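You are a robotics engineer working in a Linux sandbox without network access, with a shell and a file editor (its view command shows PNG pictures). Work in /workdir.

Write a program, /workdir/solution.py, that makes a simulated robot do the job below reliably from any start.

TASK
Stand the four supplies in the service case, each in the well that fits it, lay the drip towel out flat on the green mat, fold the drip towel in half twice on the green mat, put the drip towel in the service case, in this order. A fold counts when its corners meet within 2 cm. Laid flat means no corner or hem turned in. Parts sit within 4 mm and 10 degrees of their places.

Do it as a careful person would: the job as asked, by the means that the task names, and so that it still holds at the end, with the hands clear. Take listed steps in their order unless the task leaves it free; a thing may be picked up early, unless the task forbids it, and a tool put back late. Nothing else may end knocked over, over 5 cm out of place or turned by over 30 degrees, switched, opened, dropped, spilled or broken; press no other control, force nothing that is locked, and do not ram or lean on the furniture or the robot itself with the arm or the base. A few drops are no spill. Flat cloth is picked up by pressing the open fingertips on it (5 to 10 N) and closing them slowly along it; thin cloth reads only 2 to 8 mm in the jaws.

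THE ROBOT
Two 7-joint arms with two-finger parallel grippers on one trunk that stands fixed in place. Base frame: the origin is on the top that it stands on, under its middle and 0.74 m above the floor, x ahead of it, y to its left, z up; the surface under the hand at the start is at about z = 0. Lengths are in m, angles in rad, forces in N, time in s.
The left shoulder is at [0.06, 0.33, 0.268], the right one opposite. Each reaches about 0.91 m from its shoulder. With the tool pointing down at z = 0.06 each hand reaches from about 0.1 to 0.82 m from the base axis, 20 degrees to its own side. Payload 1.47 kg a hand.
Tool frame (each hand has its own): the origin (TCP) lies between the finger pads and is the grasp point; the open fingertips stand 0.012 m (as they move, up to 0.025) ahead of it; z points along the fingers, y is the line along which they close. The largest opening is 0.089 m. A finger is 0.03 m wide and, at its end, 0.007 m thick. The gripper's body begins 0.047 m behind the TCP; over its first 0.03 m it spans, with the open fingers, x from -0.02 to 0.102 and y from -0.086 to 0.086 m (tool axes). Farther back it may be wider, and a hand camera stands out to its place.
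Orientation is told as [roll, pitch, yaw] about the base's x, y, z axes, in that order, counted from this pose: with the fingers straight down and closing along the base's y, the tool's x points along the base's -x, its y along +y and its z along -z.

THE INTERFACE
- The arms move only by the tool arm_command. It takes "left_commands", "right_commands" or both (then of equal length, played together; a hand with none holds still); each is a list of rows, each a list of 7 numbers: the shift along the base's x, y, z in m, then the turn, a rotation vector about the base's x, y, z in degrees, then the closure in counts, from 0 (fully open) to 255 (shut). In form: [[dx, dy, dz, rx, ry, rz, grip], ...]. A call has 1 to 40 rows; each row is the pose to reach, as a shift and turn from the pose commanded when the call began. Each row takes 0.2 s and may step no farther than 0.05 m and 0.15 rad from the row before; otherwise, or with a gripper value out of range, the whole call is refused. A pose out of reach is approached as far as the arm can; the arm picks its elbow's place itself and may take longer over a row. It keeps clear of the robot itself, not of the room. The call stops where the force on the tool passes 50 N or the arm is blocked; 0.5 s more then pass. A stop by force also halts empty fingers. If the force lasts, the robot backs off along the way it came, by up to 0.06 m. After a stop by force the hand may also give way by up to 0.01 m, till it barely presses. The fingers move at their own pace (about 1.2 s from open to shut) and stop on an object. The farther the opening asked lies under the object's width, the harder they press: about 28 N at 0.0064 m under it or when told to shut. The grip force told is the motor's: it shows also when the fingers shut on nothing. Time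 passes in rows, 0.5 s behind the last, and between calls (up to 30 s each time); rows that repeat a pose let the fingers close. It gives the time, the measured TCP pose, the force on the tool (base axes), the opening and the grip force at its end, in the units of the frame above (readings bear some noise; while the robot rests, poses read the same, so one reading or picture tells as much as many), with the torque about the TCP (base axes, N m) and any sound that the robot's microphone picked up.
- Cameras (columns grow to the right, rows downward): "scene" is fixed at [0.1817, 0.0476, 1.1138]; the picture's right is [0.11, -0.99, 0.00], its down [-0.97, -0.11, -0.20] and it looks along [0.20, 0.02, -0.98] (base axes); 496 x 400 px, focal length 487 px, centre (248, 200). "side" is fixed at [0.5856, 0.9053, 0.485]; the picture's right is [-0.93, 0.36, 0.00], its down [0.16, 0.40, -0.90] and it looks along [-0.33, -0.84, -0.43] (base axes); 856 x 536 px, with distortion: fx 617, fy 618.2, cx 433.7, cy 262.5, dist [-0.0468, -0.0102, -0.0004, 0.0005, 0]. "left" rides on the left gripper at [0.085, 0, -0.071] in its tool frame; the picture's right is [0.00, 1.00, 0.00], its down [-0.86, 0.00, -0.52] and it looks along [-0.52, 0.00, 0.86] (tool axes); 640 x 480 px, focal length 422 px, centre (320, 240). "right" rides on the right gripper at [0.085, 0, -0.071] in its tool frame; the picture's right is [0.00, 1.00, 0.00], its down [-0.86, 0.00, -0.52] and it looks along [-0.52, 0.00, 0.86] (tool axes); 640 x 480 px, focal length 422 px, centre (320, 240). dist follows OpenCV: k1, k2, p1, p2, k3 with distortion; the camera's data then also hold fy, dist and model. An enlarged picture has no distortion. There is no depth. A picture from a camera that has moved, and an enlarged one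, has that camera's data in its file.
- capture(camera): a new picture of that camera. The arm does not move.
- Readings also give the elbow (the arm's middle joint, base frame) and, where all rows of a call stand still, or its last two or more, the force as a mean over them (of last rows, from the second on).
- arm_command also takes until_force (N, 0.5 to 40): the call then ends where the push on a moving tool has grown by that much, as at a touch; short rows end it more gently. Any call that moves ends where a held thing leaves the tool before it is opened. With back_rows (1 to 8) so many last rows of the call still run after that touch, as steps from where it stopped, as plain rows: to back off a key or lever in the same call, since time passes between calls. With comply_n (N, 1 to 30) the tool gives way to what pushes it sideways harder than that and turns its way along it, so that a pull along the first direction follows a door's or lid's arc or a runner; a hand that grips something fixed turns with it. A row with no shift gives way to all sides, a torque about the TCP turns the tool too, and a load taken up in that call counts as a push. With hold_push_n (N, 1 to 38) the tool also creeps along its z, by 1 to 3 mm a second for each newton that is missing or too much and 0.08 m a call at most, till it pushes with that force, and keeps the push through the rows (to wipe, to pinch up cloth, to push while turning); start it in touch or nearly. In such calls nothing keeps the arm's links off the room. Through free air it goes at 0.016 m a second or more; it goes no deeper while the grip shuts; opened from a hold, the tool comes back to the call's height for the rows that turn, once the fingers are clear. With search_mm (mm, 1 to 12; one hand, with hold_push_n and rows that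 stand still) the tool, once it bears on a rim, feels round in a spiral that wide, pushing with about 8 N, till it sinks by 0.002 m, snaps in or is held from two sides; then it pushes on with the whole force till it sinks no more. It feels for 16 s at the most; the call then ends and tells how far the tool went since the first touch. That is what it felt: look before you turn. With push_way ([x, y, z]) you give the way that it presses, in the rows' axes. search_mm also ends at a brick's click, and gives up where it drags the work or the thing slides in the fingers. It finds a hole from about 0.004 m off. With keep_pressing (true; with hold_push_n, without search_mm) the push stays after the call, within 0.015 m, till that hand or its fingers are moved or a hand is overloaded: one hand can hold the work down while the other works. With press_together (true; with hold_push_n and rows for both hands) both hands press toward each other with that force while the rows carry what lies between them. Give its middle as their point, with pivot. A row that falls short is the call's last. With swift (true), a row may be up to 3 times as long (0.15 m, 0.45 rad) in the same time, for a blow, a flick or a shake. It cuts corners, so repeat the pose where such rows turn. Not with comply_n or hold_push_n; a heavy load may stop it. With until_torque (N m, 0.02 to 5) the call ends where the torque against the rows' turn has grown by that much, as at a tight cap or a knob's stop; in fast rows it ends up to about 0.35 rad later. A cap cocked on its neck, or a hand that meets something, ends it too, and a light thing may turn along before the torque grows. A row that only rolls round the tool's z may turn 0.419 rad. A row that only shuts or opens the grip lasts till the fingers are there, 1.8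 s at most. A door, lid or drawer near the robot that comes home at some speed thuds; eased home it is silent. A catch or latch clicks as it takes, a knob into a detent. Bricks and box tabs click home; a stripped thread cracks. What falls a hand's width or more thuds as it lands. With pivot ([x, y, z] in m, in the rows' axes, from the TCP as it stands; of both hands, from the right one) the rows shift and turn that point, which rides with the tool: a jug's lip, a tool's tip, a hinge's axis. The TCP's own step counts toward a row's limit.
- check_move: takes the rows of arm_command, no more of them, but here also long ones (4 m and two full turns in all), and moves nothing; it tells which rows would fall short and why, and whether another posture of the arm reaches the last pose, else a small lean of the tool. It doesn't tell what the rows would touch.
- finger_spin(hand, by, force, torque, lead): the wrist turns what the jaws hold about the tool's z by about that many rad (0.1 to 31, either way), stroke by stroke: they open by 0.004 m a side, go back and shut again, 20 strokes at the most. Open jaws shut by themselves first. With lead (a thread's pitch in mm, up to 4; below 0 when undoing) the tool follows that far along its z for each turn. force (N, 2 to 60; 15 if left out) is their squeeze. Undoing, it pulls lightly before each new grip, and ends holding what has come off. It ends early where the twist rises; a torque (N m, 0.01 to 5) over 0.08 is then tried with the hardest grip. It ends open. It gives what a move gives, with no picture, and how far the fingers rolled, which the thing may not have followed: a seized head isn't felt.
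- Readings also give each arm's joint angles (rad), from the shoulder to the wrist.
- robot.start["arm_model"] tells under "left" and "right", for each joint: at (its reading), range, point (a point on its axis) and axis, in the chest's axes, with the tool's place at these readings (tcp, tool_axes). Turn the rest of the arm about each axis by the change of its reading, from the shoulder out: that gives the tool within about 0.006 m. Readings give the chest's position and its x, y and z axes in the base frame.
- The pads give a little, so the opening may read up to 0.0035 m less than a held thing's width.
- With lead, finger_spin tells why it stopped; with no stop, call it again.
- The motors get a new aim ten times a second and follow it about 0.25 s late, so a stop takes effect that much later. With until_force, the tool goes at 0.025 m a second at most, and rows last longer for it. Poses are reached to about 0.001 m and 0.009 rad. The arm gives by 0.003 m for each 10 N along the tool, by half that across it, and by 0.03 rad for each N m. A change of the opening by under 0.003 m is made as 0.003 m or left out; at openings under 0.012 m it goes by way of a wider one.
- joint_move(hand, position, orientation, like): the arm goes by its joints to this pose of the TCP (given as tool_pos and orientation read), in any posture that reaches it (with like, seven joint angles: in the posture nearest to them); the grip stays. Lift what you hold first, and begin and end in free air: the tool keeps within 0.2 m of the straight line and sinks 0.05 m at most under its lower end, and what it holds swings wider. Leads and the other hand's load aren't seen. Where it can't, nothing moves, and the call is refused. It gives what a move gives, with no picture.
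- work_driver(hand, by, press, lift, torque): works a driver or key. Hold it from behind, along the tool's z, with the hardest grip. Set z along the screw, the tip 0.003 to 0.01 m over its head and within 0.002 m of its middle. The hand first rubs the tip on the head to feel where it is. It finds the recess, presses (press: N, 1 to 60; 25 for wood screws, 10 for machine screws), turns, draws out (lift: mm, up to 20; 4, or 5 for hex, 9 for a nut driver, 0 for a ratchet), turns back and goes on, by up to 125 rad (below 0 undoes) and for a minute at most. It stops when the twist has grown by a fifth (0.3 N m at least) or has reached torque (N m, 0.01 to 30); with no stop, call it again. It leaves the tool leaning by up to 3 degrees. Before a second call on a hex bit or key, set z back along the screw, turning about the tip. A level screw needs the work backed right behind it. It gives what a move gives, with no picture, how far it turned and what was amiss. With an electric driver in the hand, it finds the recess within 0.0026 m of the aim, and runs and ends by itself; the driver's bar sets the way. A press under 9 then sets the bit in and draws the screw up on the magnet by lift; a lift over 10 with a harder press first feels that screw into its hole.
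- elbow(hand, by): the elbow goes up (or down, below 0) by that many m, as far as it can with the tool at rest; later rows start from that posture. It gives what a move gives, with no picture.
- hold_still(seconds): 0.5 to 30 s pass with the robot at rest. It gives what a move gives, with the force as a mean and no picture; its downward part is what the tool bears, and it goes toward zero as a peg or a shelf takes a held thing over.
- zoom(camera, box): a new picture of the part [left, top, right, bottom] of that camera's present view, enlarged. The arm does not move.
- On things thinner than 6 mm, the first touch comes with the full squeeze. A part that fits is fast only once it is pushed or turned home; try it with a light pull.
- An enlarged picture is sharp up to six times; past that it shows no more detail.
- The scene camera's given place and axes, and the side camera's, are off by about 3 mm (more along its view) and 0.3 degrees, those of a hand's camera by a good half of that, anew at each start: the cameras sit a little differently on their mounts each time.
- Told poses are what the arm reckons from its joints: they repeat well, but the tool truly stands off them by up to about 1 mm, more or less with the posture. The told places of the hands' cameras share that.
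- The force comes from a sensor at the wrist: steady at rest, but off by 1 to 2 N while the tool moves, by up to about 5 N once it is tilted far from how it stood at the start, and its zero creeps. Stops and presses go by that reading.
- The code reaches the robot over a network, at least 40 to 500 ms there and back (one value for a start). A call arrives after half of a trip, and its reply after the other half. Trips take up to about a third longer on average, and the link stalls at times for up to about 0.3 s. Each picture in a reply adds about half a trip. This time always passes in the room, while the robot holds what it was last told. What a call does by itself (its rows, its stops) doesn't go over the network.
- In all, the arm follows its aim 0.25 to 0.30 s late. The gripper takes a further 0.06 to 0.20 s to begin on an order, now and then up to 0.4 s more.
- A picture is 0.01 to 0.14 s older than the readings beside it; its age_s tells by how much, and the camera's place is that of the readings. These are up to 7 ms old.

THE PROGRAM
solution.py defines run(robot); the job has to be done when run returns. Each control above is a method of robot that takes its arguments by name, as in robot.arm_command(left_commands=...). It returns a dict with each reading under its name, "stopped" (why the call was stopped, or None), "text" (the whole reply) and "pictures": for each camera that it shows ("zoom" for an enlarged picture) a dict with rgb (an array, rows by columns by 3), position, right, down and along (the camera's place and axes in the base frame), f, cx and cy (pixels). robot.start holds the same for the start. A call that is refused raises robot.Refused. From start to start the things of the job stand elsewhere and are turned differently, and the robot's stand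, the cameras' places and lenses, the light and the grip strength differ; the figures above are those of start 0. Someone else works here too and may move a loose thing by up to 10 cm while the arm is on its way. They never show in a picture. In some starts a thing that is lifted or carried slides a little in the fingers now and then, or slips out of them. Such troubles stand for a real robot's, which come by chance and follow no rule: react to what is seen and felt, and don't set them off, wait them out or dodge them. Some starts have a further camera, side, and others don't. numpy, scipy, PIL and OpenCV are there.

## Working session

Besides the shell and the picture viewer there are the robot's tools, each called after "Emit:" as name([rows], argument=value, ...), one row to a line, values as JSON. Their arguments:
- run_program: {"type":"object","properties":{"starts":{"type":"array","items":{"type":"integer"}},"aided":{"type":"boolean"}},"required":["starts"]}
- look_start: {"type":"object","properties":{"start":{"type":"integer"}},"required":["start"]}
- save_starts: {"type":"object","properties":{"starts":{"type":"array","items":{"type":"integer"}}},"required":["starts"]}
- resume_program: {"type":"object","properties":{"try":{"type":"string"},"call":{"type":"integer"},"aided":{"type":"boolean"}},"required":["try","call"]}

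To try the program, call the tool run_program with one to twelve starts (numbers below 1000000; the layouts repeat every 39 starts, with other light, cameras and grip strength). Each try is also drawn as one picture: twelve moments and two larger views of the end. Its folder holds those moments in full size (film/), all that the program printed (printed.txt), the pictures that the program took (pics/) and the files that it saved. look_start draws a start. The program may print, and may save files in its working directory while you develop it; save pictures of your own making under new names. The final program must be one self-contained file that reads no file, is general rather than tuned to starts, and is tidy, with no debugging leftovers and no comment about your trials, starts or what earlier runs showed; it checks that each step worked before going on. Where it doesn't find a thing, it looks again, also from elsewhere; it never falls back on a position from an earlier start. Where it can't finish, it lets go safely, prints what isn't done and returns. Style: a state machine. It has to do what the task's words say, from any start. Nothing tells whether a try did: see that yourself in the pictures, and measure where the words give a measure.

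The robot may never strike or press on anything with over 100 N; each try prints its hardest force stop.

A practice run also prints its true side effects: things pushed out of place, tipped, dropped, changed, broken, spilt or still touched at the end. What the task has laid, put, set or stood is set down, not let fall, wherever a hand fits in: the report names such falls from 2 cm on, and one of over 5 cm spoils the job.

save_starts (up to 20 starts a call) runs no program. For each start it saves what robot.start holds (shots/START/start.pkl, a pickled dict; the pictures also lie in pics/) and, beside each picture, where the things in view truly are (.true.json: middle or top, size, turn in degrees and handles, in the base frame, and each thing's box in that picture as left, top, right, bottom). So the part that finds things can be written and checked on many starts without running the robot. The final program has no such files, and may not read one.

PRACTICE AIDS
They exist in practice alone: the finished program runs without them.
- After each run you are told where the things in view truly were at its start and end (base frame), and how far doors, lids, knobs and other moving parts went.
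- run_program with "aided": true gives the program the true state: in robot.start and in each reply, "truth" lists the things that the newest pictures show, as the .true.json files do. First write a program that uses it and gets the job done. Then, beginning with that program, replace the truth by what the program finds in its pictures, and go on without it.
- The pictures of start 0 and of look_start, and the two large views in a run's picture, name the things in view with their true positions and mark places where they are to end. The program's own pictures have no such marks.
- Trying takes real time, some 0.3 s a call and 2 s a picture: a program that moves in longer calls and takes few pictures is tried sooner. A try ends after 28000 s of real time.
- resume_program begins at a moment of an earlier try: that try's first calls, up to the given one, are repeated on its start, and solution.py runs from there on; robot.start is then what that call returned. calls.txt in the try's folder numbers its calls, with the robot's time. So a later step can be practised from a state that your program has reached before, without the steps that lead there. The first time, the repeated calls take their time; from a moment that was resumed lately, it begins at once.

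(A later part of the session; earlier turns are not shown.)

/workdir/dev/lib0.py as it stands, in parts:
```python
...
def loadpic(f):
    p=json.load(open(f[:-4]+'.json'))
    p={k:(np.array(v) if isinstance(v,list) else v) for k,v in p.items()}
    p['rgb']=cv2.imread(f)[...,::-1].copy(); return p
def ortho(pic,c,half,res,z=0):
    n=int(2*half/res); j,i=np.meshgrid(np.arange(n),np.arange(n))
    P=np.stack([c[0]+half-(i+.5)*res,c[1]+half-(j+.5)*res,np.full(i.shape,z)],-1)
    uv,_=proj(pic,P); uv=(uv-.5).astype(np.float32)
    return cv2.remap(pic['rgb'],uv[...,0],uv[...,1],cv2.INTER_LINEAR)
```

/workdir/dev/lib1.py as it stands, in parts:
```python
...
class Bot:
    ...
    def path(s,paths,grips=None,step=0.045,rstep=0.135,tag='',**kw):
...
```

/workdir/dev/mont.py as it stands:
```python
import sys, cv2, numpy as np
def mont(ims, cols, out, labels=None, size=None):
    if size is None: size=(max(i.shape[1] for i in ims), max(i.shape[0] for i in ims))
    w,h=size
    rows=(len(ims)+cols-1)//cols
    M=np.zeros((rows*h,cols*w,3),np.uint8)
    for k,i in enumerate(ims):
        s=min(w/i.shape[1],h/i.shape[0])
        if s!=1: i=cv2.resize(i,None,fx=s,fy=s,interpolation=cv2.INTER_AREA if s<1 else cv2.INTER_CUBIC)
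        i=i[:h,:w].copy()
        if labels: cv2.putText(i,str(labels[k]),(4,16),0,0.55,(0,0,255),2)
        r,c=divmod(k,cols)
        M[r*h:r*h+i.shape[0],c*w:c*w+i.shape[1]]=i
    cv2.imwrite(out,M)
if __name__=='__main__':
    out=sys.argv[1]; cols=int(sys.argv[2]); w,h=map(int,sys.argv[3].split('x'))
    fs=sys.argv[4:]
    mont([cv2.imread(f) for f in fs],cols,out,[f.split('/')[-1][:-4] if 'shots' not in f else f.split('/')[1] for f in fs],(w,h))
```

```bash
cd /workdir; cat > dev/ov.py <<'E'
import sys,glob,cv2
sys.path.insert(0,'/workdir/dev')
from mont import mont
import numpy as np
# ov.py RUN 'glob1,glob2' WxH [starts] : one row per start
run,pat,size=sys.argv[1:4]; size=tuple(map(int,size.split('x')))
only=sys.argv[4].split(',') if len(sys.argv)>4 and sys.argv[4] else None
rows=[]
for d in sorted(glob.glob(f'/workdir/runs/{run}_*/'),key=lambda d:int(d.split('start')[-1].strip('/').split('_')[0])):
    s=d.split('start')[-1].strip('/')
    if only and s not in only: continue
    fs=sorted(sum([glob.glob(d+p+'.png') for p in pat.split(',')],[]))
    if fs: rows.append([(cv2.imread(f),s+' '+f.split('/')[-1][:-4]) for f in fs])
if len(sys.argv)>5:
    c=int(sys.argv[5]); flat=sum(rows,[])
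else:
    c=max(map(len,rows)); flat=sum([r+[(np.zeros((9,9,3),np.uint8),'')]*(c-len(r)) for r in rows],[])
mont([a for a,b in flat],c,'/workdir/dev/m0.png',[b for a,b in flat],size); print(len(flat),c)
E
python3 dev/ov.py 008 'o?' 320x240; grep -h -v '^  #' runs/008_start{5,36,0}/log.txt | cut -c1-220; grep -h REFUSED runs/008*/log.txt | cut -c1-250|head
```

```text
36 6
mat Square(centre=array([0.369, 0.056]), angle=np.float64(0.0), size=array([0.417, 0.395])) {'name': 'green mat', 'top': [0.37, 0.065, 0.0], 'size': [0.42, 0.42], 'yaw': -90.0}
towel (0.3, [[0.495, -0.252, 0.001], [0.419, -0.181, 0.001], [0.374, -0.168, 0.001], [0.338, -0.386, 0.001]]) area 0.024349055343527937 Square(centre=array([ 0.396, -0.251]), angle=np.float64(0.6384248275806459), size=ar
drag plan 1000.0
SETBACK no posture reaches the place
towel (0.3, [[0.495, -0.252, 0.001], [0.419, -0.181, 0.001], [0.374, -0.168, 0.001], [0.338, -0.386, 0.001]]) area 0.025301024676753547 Square(centre=array([ 0.404, -0.262]), angle=np.float64(-0.6771806125020783), size=a
drag plan 5.826378462908611
pinched ['right']
hang ['right']
SETBACK the right hand did not arrive
towel (0.39, [[0.372, -0.092, 0.006], [0.303, -0.129, 0.001], [0.468, 0.12, 0.001], [0.395, 0.146, 0.025]]) area 0.03577818716419456 Square(centre=array([0.407, 0.035]), angle=np.float64(-0.10661086580972512), size=array
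drag plan 1000.0
SETBACK no posture reaches the place
towel (0.39, [[0.372, -0.092, 0.006], [0.303, -0.129, 0.001], [0.468, 0.12, 0.001], [0.395, 0.146, 0.025]]) area 0.03575901804661028 Square(centre=array([0.405, 0.036]), angle=np.float64(-0.08931536558436903), size=array
drag plan 1000.0
SETBACK no posture reaches the place
towel (0.39, [[0.372, -0.092, 0.006], [0.303, -0.129, 0.001], [0.468, 0.12, 0.001], [0.395, 0.146, 0.025]]) area 0.035762890910103935 Square(centre=array([0.398, 0.038]), angle=np.float64(-0.03304183964461327), size=arra
drag plan 1000.0
SETBACK no posture reaches the place
towel (0.39, [[0.372, -0.092, 0.006], [0.303, -0.129, 0.001], [0.468, 0.12, 0.001], [0.395, 0.146, 0.025]]) area 0.03578383295358015 Square(centre=array([0.398, 0.038]), angle=np.float64(-0.03168602433365386), size=array
END
mat Square(centre=array([0.369, 0.057]), angle=np.float64(0.0), size=array([0.417, 0.396])) {'name': 'green mat', 'top': [0.37, 0.065, 0.0], 'size': [0.42, 0.42], 'yaw': -90.0}
towel (0.28, [[0.458, -0.285, 0.001], [0.424, -0.178, 0.001], [0.374, -0.142, 0.001], [0.241, -0.301, 0.001]]) area 0.03206046414412422 Square(centre=array([ 0.323, -0.228]), angle=np.float64(0.07984188573095496), size=a
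drag plan 1000.0
SETBACK no posture reaches the place
towel (0.28, [[0.458, -0.285, 0.001], [0.424, -0.178, 0.001], [0.374, -0.142, 0.001], [0.241, -0.301, 0.001]]) area 0.035957205188257624 Square(centre=array([ 0.324, -0.24 ]), angle=np.float64(0.1417964169737974), size=a
drag plan 1000.0
SETBACK no posture reaches the place
towel (0.28, [[0.458, -0.285, 0.001], [0.424, -0.178, 0.001], [0.374, -0.142, 0.001], [0.241, -0.301, 0.001]]) area 0.03587167567893612 Square(centre=array([ 0.324, -0.24 ]), angle=np.float64(0.1362910304998448), size=ar
drag plan 1000.0
SETBACK no posture reaches the place
towel (0.28, [[0.458, -0.285, 0.001], [0.424, -0.178, 0.001], [0.374, -0.142, 0.001], [0.241, -0.301, 0.001]]) area 0.03591038045810957 Square(centre=array([ 0.324, -0.239]), angle=np.float64(0.1371615928930564), size=ar
drag plan 1000.0
SETBACK no posture reaches the place
towel (0.28, [[0.458, -0.285, 0.001], [0.424, -0.178, 0.001], [0.374, -0.142, 0.001], [0.241, -0.301, 0.001]]) area 0.035925448506016755 Square(centre=array([ 0.324, -0.24 ]), angle=np.float64(0.135956828750175), size=ar
drag plan 1000.0
SETBACK no posture reaches the place
towel (0.28, [[0.458, -0.285, 0.001], [0.424, -0.178, 0.001], [0.374, -0.142, 0.001], [0.241, -0.301, 0.001]]) area 0.035884476597728865 Square(centre=array([ 0.324, -0.24 ]), angle=np.float64(0.13709470593780337), size=
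END
mat Square(centre=array([0.372, 0.016]), angle=np.float64(-0.00408156068665555), size=array([0.421, 0.419])) {'name': 'green mat', 'top': [0.37, 0.015, 0.0], 'size': [0.42, 0.42], 'yaw': -90.0}
towel (0.29, [[0.484, -0.247, 0.001], [0.403, -0.164, 0.001], [0.355, -0.176, 0.001], [0.382, -0.396, 0.002]]) area 0.02396379050824815 Square(centre=array([ 0.392, -0.261]), angle=np.float64(-0.7551392605129408), size=a
drag plan 1000.0
SETBACK no posture reaches the place
towel (0.29, [[0.484, -0.247, 0.001], [0.403, -0.164, 0.001], [0.355, -0.176, 0.001], [0.382, -0.396, 0.002]]) area 0.024794470634854404 Square(centre=array([ 0.389, -0.263]), angle=np.float64(-0.7802890220041858), size=
drag plan 0.43016556619106405
pinched ['right']
hang ['right']
SETBACK the right hand did not arrive
towel (0.5, [[0.446, -0.121, 0.001], [0.406, 0.091, 0.025], [0.402, 0.011, 0.002], [0.455, -0.208, 0.003]]) area 0.04541184834762193 Square(centre=array([ 0.43 , -0.029]), angle=np.float64(0.44596819574422075), size=arra
spread plan [1000.0, np.float64(0.44750202335663414)]
pinched ['right', 'left']
hang ('left', 'right')
laid ('left', 'right')
towel (0.56, [[0.359, -0.146, 0.003], [0.277, 0.096, 0.002], [0.431, 0.102, 0.001], [0.354, -0.204, 0.002]]) area 0.05072731005210998 Square(centre=array([ 0.308, -0.033]), angle=np.float64(-0.18765312146776303), size=ar
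spread plan [1000.0, np.float64(0.5278903956364475)]
pinched ['right', 'left']
hang ('left', 'right')
laid ('left', 'right')
towel (0.91, [[0.525, -0.18, 0.001], [0.523, 0.125, 0.012], [0.261, 0.142, 0.003], [0.259, -0.173, 0.003]]) area 0.08484559418893997 Square(centre=array([ 0.388, -0.02 ]), angle=np.float64(-0.024698022791340257), size=ar
spread plan [np.float64(2.072396121214786), np.float64(0.9421848559126164)]
pinched ['right', 'left']
hang ('left', 'right')
laid ('left', 'right')
towel (0.87, [[0.529, -0.159, 0.002], [0.217, -0.142, 0.001], [0.225, 0.105, 0.016], [0.526, 0.1, 0.006]]) area 0.08327609321671338 Square(centre=array([ 0.374, -0.014]), angle=np.float64(-0.018432270536656414), size=arr
END
  #30 joint_move REFUSED it found no way there; nothing moved
```

View /workdir/dev/m0.png

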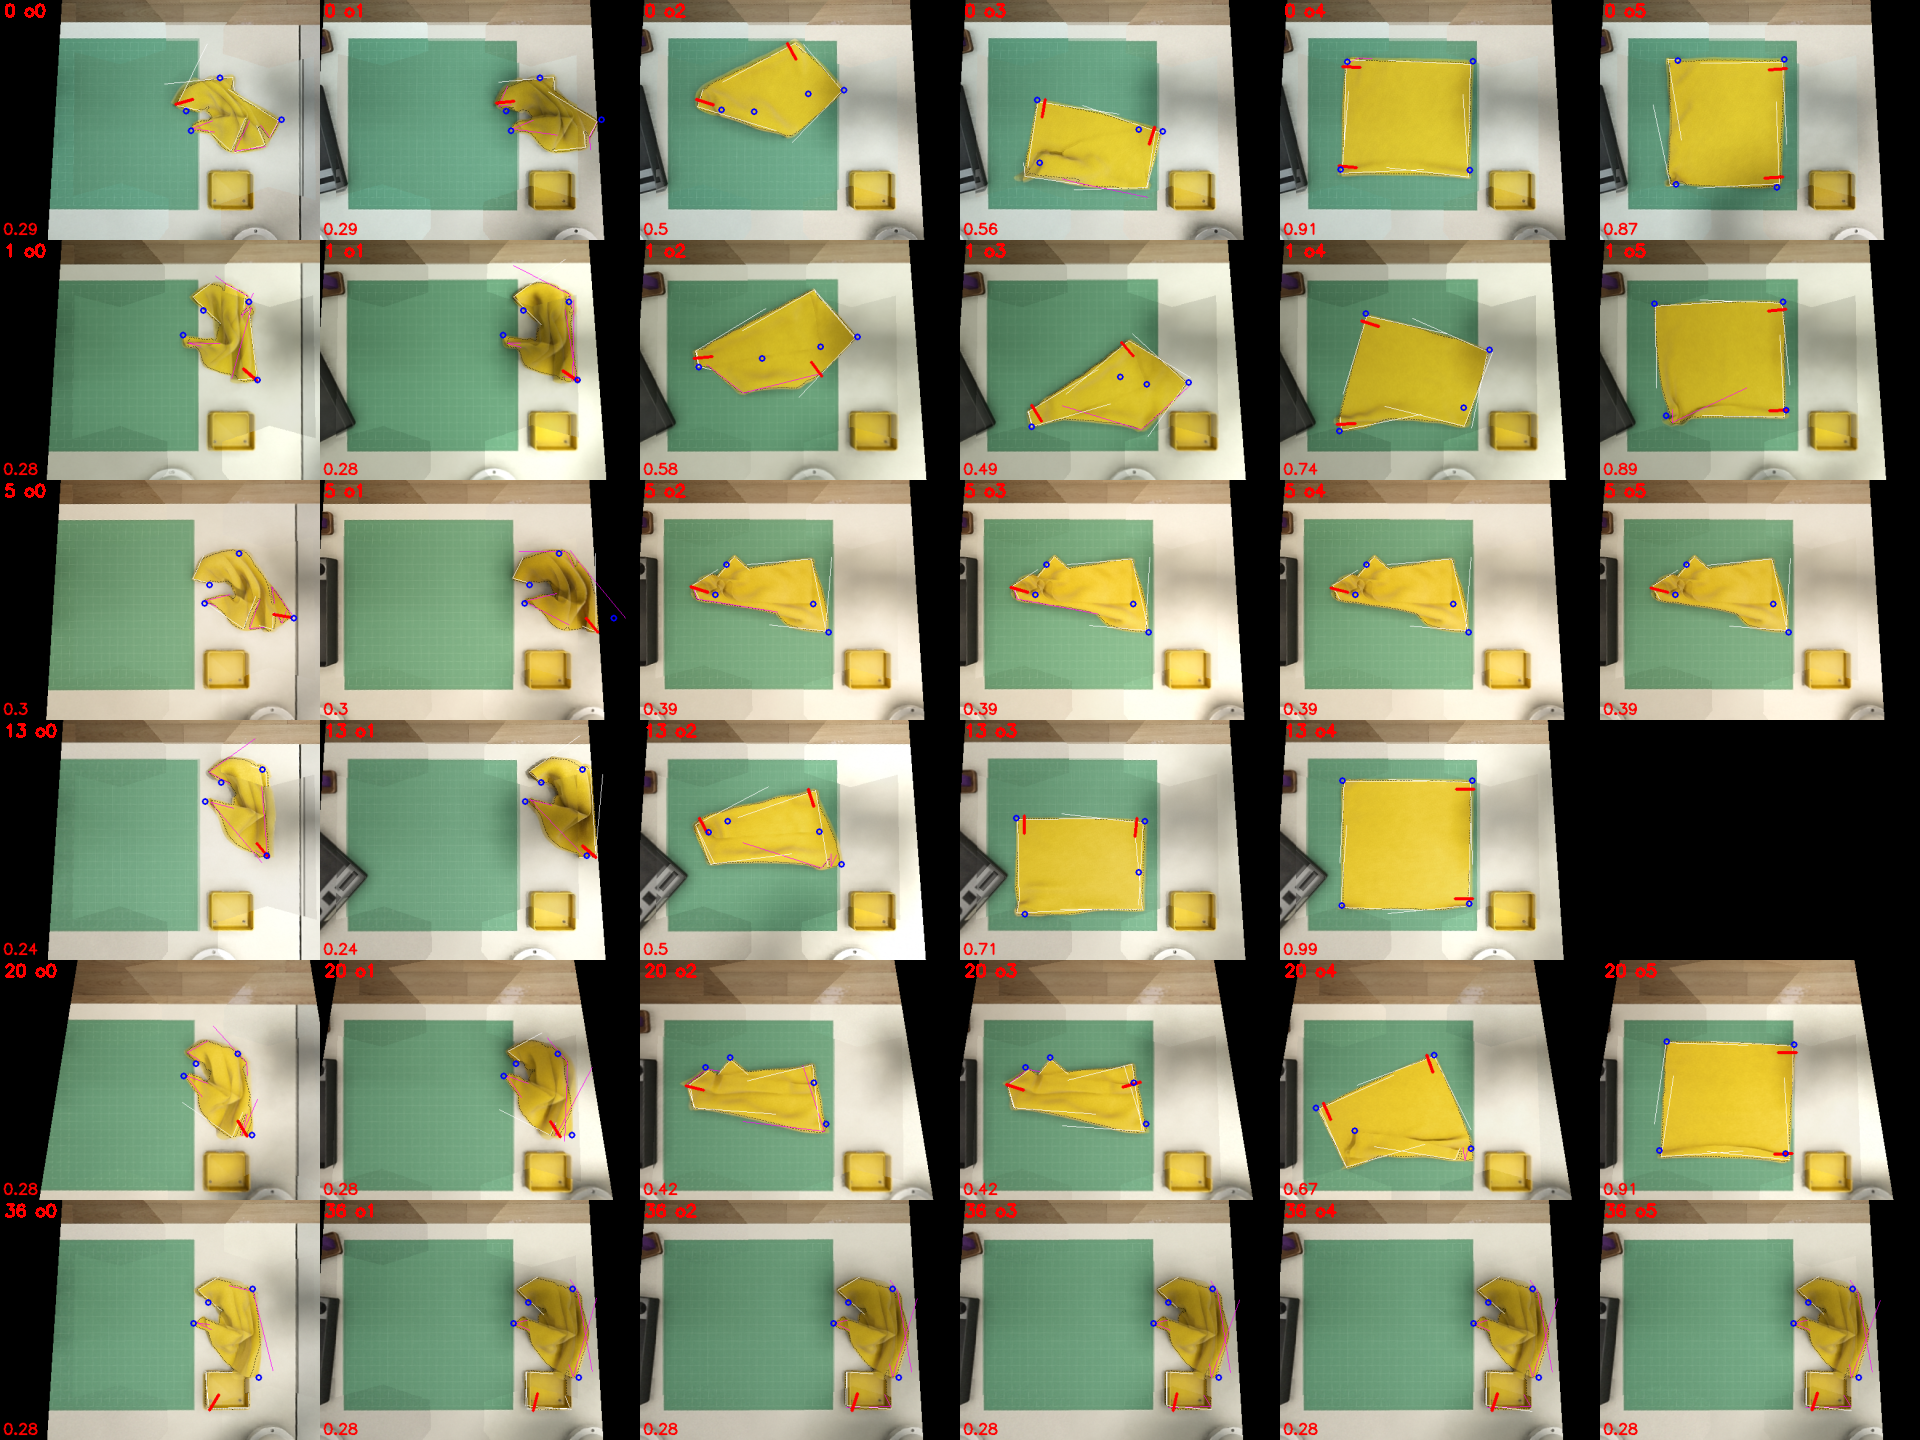

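```bash
cd /workdir; sed -n '/drag plan 0.4/,/SETBACK/p' runs/008_start0/log.txt | cut -c1-260; sed -n '/spread plan .np.float64(2.07/,$p' runs/008_start0/log.txt | cut -c1-300;  grep -h -o 'dq=[0-9.]*' runs/008*/log.txt | sort | uniq -c | tr '\n' ' '; python3 dev/ov.py 008 'x*pinched*,x*laid*,x*hang*' 384x288 0 5
```

```text
drag plan 0.43016556619106405
  #15 [23.7/35] joint  dq=0.00 | r [ 0.426 -0.161  0.11 ] [0.   0.   0.13] F=[-0.1  0.1  0.1] w=0.0887 g=0.0 q=[-1.1  0.8  1.6  2.4 -0.9  1.1 -2.2]  
  #16 [25.4/41] arm_c4  | r [ 0.425 -0.162  0.03 ] [-0.    0.    0.13] F=[ 0.  -0.6  4.1] w=0.0443 g=0.9 q=[-0.9  0.8  1.3  2.4 -1.1  0.9 -2.1]  ["right joints allow a turn about the tool's z of: [5.76, -1.047]"]
  #17 [32.4/75] arm_c6 {'hold_push_n': 7.0} | r [ 0.425 -0.162  0.031] [ 0.   -0.    0.13] F=[0.2 0.3 7.4] w=0.0028 g=8.5 q=[-1.   0.8  1.4  2.4 -1.1  0.9 -2.1]  ["right joints allow a turn about the tool's z of: [5.76, -1.047]"]
pinched ['right']
  #18 x007_pinched_r
  #19 [34.4/85] arm_c2  | r [ 0.425 -0.163  0.068] [-0.    0.    0.13] F=[0.  0.2 0.1] w=0.0028 g=8.7 q=[-1.   0.8  1.5  2.4 -1.   1.  -2.1]  ["right joints allow a turn about the tool's z of: [5.76, -1.047]"]
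  #20 [37.9/101] arm_c12  | r [ 0.42  -0.425  0.43 ] [0.   0.   0.13] F=[ 0.   0.  -0.4] w=0.0028 g=8.9 q=[-1.6  0.9  2.3  1.7 -0.7  2.  -2.8]  ["right joints allow a turn about the tool's z of: [6.283, -0.698]"]
hang ['right']
  #21 x008_hang_s
  #22 [43.7/130] arm_c21  | r [0.423 0.136 0.034] [-0.    0.    0.13] F=[ 0.4 -0.1  1.1] w=0.0028 g=8.6 q=[ 0.1  1.   1.   1.6 -1.   1.1 -1.8]  ["right joints allow a turn about the tool's z of: [5.934, -1.222]"]
  #23 [45.4/138] arm_c1  | r [0.422 0.136 0.033] [0.   0.   0.13] F=[0.  0.1 0.2] w=0.0397 g=0.0 q=[ 0.1  1.   1.   1.6 -1.   1.1 -1.8]  ["right joints allow a turn about the tool's z of: [5.934, -1.222]"]
  #24 [47.0/144] arm_c5  | r [0.422 0.136 0.083] [0.   0.   0.13] F=[0.2 0.1 0.1] w=0.0397 g=0.0 q=[ 0.1  0.9  1.1  1.6 -0.9  1.2 -1.8]  ['right hand out of reach, approached as far as the arm can: row 3 (row 3: the arm would meet the other arm; short by 0.022
SETBACK the right hand did not arrive
spread plan [np.float64(2.072396121214786), np.float64(0.9421848559126164)]
  #69 [135.4/397] joint  dq=0.08 | l [0.268 0.126 0.11 ] [0.   0.   3.06] F=[0.1 0.  0.1] w=0.0887 g=0.0 q=[ 1.9 -0.9 -1.1  2.8 -0.9  1.1  1.4]  
  #70 [138.8/401] joint  dq=0.09 | r [0.511 0.116 0.109] [0.   0.   3.12] F=[-0.1 -0.1  0. ] w=0.0887 g=0.2 q=[-2.  -0.8  2.6  1.4  0.4  1.1  0.6]  
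  #71 [141.1/405] arm_c4  | l [0.267 0.125 0.029] [-0.   -0.    3.06] F=[0.  0.1 0.1] w=0.044 g=0.1 q=[ 2.1 -0.7 -1.5  2.8 -1.1  0.8  1.5] | r [0.511 0.115 0.029] [-0.01  0.    3.12] F=[-0.2 -0.1  0.1] w=0.0443 g=0.1 q=[-2.  -0.9  2.6  1.5  0.5  0.9  0.5]  ["left joints allow a turn about the tool's
  #72 [144.1/415] arm_c6 {'hold_push_n': 7.0} | l [0.269 0.124 0.027] [0.   0.   3.06] F=[ 0.7 -1.5  5.6] w=0.0105 g=28.0 q=[ 2.1 -0.7 -1.5  2.8 -1.1  0.8  1.5] | r [0.513 0.117 0.026] [-0.01  0.01  3.12] F=[-0.1  0.8  7.4] w=0.0025 g=27.7 q=[-2.  -0.9  2.6  1.5  0.5  0.9  0.5]  ["left joints allow 
pinched ['right', 'left']
  #73 x025_pinched_r
  #74 x026_pinched_l
  #75 [146.7/428] arm_c2  | l [0.266 0.126 0.067] [-0.    0.    3.06] F=[0.3 0.1 0.2] w=0.0105 g=28.1 q=[ 1.9 -0.8 -1.3  2.8 -1.   0.9  1.4] | r [0.509 0.114 0.064] [ 0.01 -0.    3.12] F=[-0.4  0.2  0.2] w=0.0025 g=28.0 q=[-1.9 -0.8  2.6  1.4  0.5  1.   0.5]  ["left joints allow a turn about the too
  #76 [150.7/445] arm_c15  | l [0.642 0.106 0.341] [-0.7  -0.04  1.53] F=[ 0.1  0.4 -0.4] w=0.0096 g=27.7 q=[ 2.3 -0.9 -1.4  1.8 -1.5  1.3 -0.4] | r [ 0.642 -0.137  0.34 ] [-0.7   0.    1.58] F=[ 0.   0.  -0.1] w=0.0025 g=28.0 q=[-1.4 -0.2  1.7  2.  -0.2  0.5  2. ]  ["left joints allow a turn about 
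hang ('left', 'right')
  #77 x027_hang_s
  #78 [155.8/469] arm_c18  | l [0.247 0.109 0.034] [-0.    0.    1.52] F=[0.3 0.  0.4] w=0.0093 g=27.7 q=[ 2.2 -1.1 -1.5  2.8 -1.4  1.2  0.2] | r [ 0.246 -0.136  0.034] [ 0.   -0.    1.58] F=[-0.2  0.1  0.3] w=0.0025 g=27.8 q=[-0.  -0.3  1.   2.9  0.7  0.5  1.9]  ["left joints allow a turn about the
laid ('left', 'right')
  #79 x028_laid_l
  #80 x029_laid_r
  #81 [158.8/481] arm_c1  | l [0.247 0.109 0.034] [-0.01  0.    1.52] F=[0.1 0.  0.2] w=0.04 g=0.1 q=[ 2.2 -1.1 -1.5  2.8 -1.4  1.2  0.2] | r [ 0.246 -0.135  0.034] [0.   0.   1.58] F=[-0.2  0.   0.3] w=0.0403 g=0.1 q=[-0.  -0.3  1.   2.9  0.6  0.5  1.9]  ["left joints allow a turn about the tool's 
  #82 [161.8/487] arm_c5  | l [0.247 0.109 0.157] [-0.01  0.01  1.52] F=[ 0.1  0.  -0.1] w=0.04 g=0.1 q=[ 2.1 -1.2 -1.   2.7 -1.   1.4  0.1] | r [ 0.244 -0.135  0.155] [ 0.02 -0.    1.58] F=[-0.3 -0.1  0.2] w=0.0403 g=0.1 q=[ 0.2 -0.8  0.6  2.8  0.5  1.1  2. ] STOP stopped in row 5 (right hand): the
  #83 [167.8/494] joint  dq=0.05 | r [ 0.394 -0.229  0.39 ] [-0.08  0.84 -1.63] F=[-0.2 -0.3  0.1] w=0.0403 g=0.0 q=[ 1.4  1.  -2.3  2.1  1.2  2.5 -2.3]  ['hardest press of base, trunk or arm so far: 72 N', 'stops so far: 1']
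  #84 [170.2/498] joint  dq=0.04 | l [0.393 0.14  0.39 ] [0.08 0.83 1.63] F=[ 0.   0.1 -0.7] w=0.04 g=0.1 q=[ 1.5 -1.1 -0.9  2.3 -0.2  1.1 -0.8]  ['hardest press of base, trunk or arm so far: 72 N', 'stops so far: 1']
  #85 [172.2/500] arm_c1  | l [0.393 0.141 0.389] [0.08 0.83 1.63] F=[ 0.4  0.  -0.9] w=0.0887 g=0.0 q=[ 1.5 -1.1 -0.9  2.3 -0.2  1.1 -0.8] | r [ 0.394 -0.229  0.389] [-0.08  0.84 -1.63] F=[-0.2 -0.2  0. ] w=0.0883 g=0.0 q=[ 1.4  1.  -2.3  2.1  1.2  2.5 -2.3]  ["left joints allow a turn about the to
  #86 x030_watch_l
  #87 x031_watch_r
towel (0.87, [[0.529, -0.159, 0.002], [0.217, -0.142, 0.001], [0.225, 0.105, 0.016], [0.526, 0.1, 0.006]]) area 0.08327609321671338 Square(centre=array([ 0.374, -0.014]), angle=np.float64(-0.018432270536656414), size=array([0.31 , 0.285]))
END
      4 dq=0.00      17 dq=0.01      24 dq=0.02      22 dq=0.03      10 dq=0.04       4 dq=0.05       5 dq=0.06       1 dq=0.07       3 dq=0.08       4 dq=0.09       6 dq=0.10       3 dq=0.11       1 dq=0.20       1 dq=0.24       1 dq=0.39       1 dq=0.97 17 5
```

View /workdir/dev/m0.png

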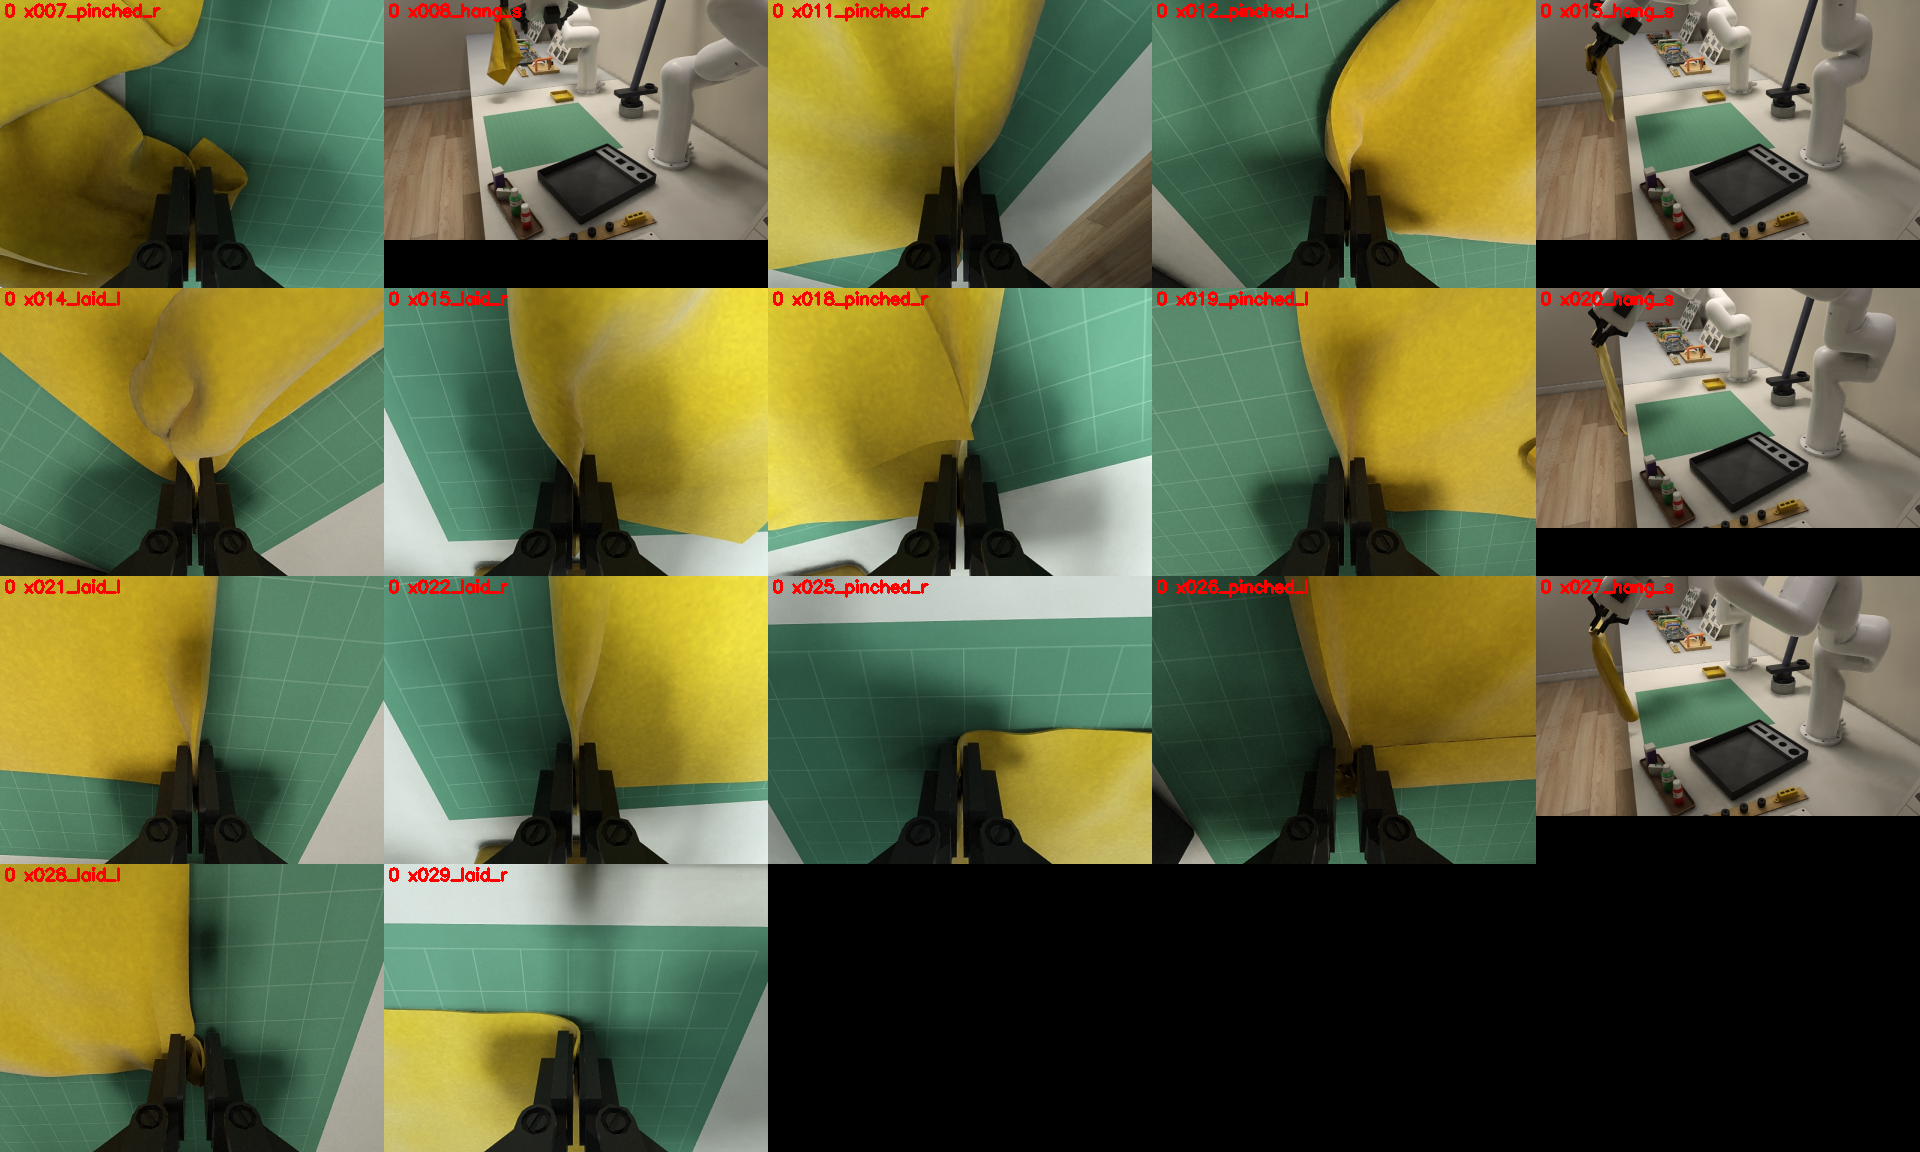

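```bash
cd /workdir; grep -h -o 'STOP.*' runs/008*/log.txt | cut -c1-400; python3 - <<'E'
import sys,glob; sys.path.insert(0,'dev')
from lib0 import *; from mont import mont
ims=[]
for s,k in ((0,-3),(0,-1),(1,-1),(13,-1),(20,-1),(20,-2)):
    f=sorted(glob.glob(f'runs/008_start{s}/x*watch*png'))[k]; p=loadpic(f)
    c=np.array([t for t in p['truth'] if t['name']=='drip towel'][0]['centre'])
    ims.append(ortho(p,c,0.19,0.0006)[...,::-1])
mont(ims,3,'dev/m0.png')
E
```

```text
STOP stopped in row 5 (right hand): the arm was blocked (upper arm on something outside); the commanded pose is now the measu ["left joints allow a turn about the tool's z of: [3.316, -4.712]", "right joints allow a turn about the tool's z of: [1.571, -6.283]", 'the right upper arm leant on something, up to 72 N', 'hardest press of base, trunk or arm so far: 72 N', 'stops so far: 1']
```

View /workdir/dev/m0.png

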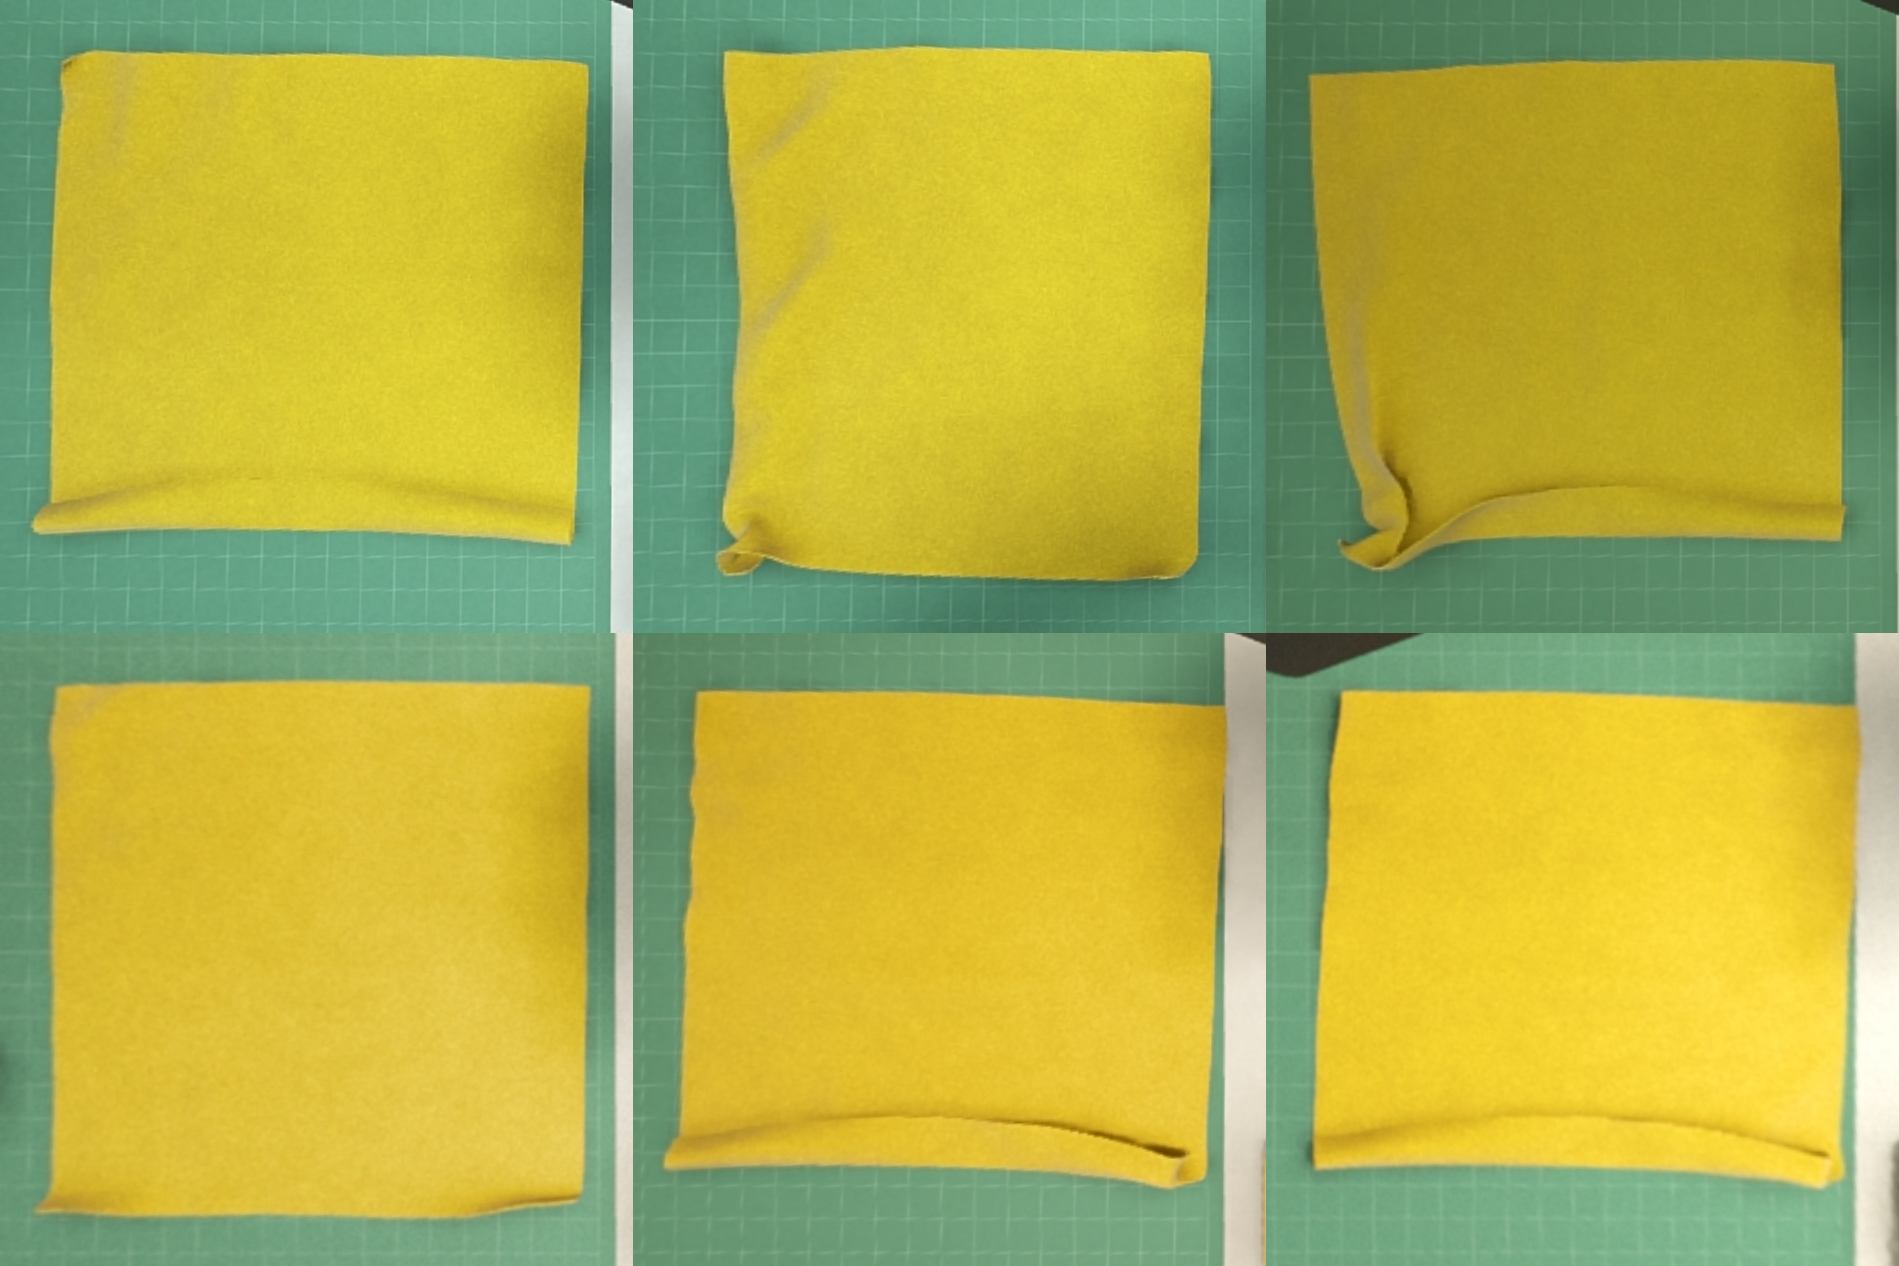

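```bash
cd /workdir; python3 - <<'E'
import sys,glob; sys.path.insert(0,'dev')
from lib0 import *; from mont import mont
ims=[]
for s in (0,1,5,13,20,36):
    f=sorted(glob.glob(f'runs/008_start{s}/x*watch_r.png'))[1]; p=loadpic(f)
    m=np.array([t for t in p['truth'] if t['name']=='green mat'][0]['top'])
    im=ortho(p,m+[0,-0.27,0],0.24,0.001,0.01)
    hsv=cv2.cvtColor(cv2.GaussianBlur(im,(0,0),1),cv2.COLOR_RGB2HSV)
    ims.append(im[...,::-1]); 
    v=np.dstack([hsv[...,1]]*3); v[(hsv[...,1]>90)&(hsv[...,1]<=135)]=(0,0,255); v[(hsv[...,1]>60)&(hsv[...,1]<=90)]=(255,0,0); v[(hsv[...,0]>40)&(hsv[...,1]>45)]=(0,120,0)
    ims.append(v)
    print(s,np.percentile(hsv[...,0][hsv[...,1]>170],[1,50,99]))
mont(ims,4,'dev/m0.png')
E
```

```text
0 [24. 27. 27.]
1 [23. 25. 26.]
5 [21. 23. 24.]
13 [22. 24. 25.]
20 [21. 24. 24.]
36 [22. 24. 25.]
```

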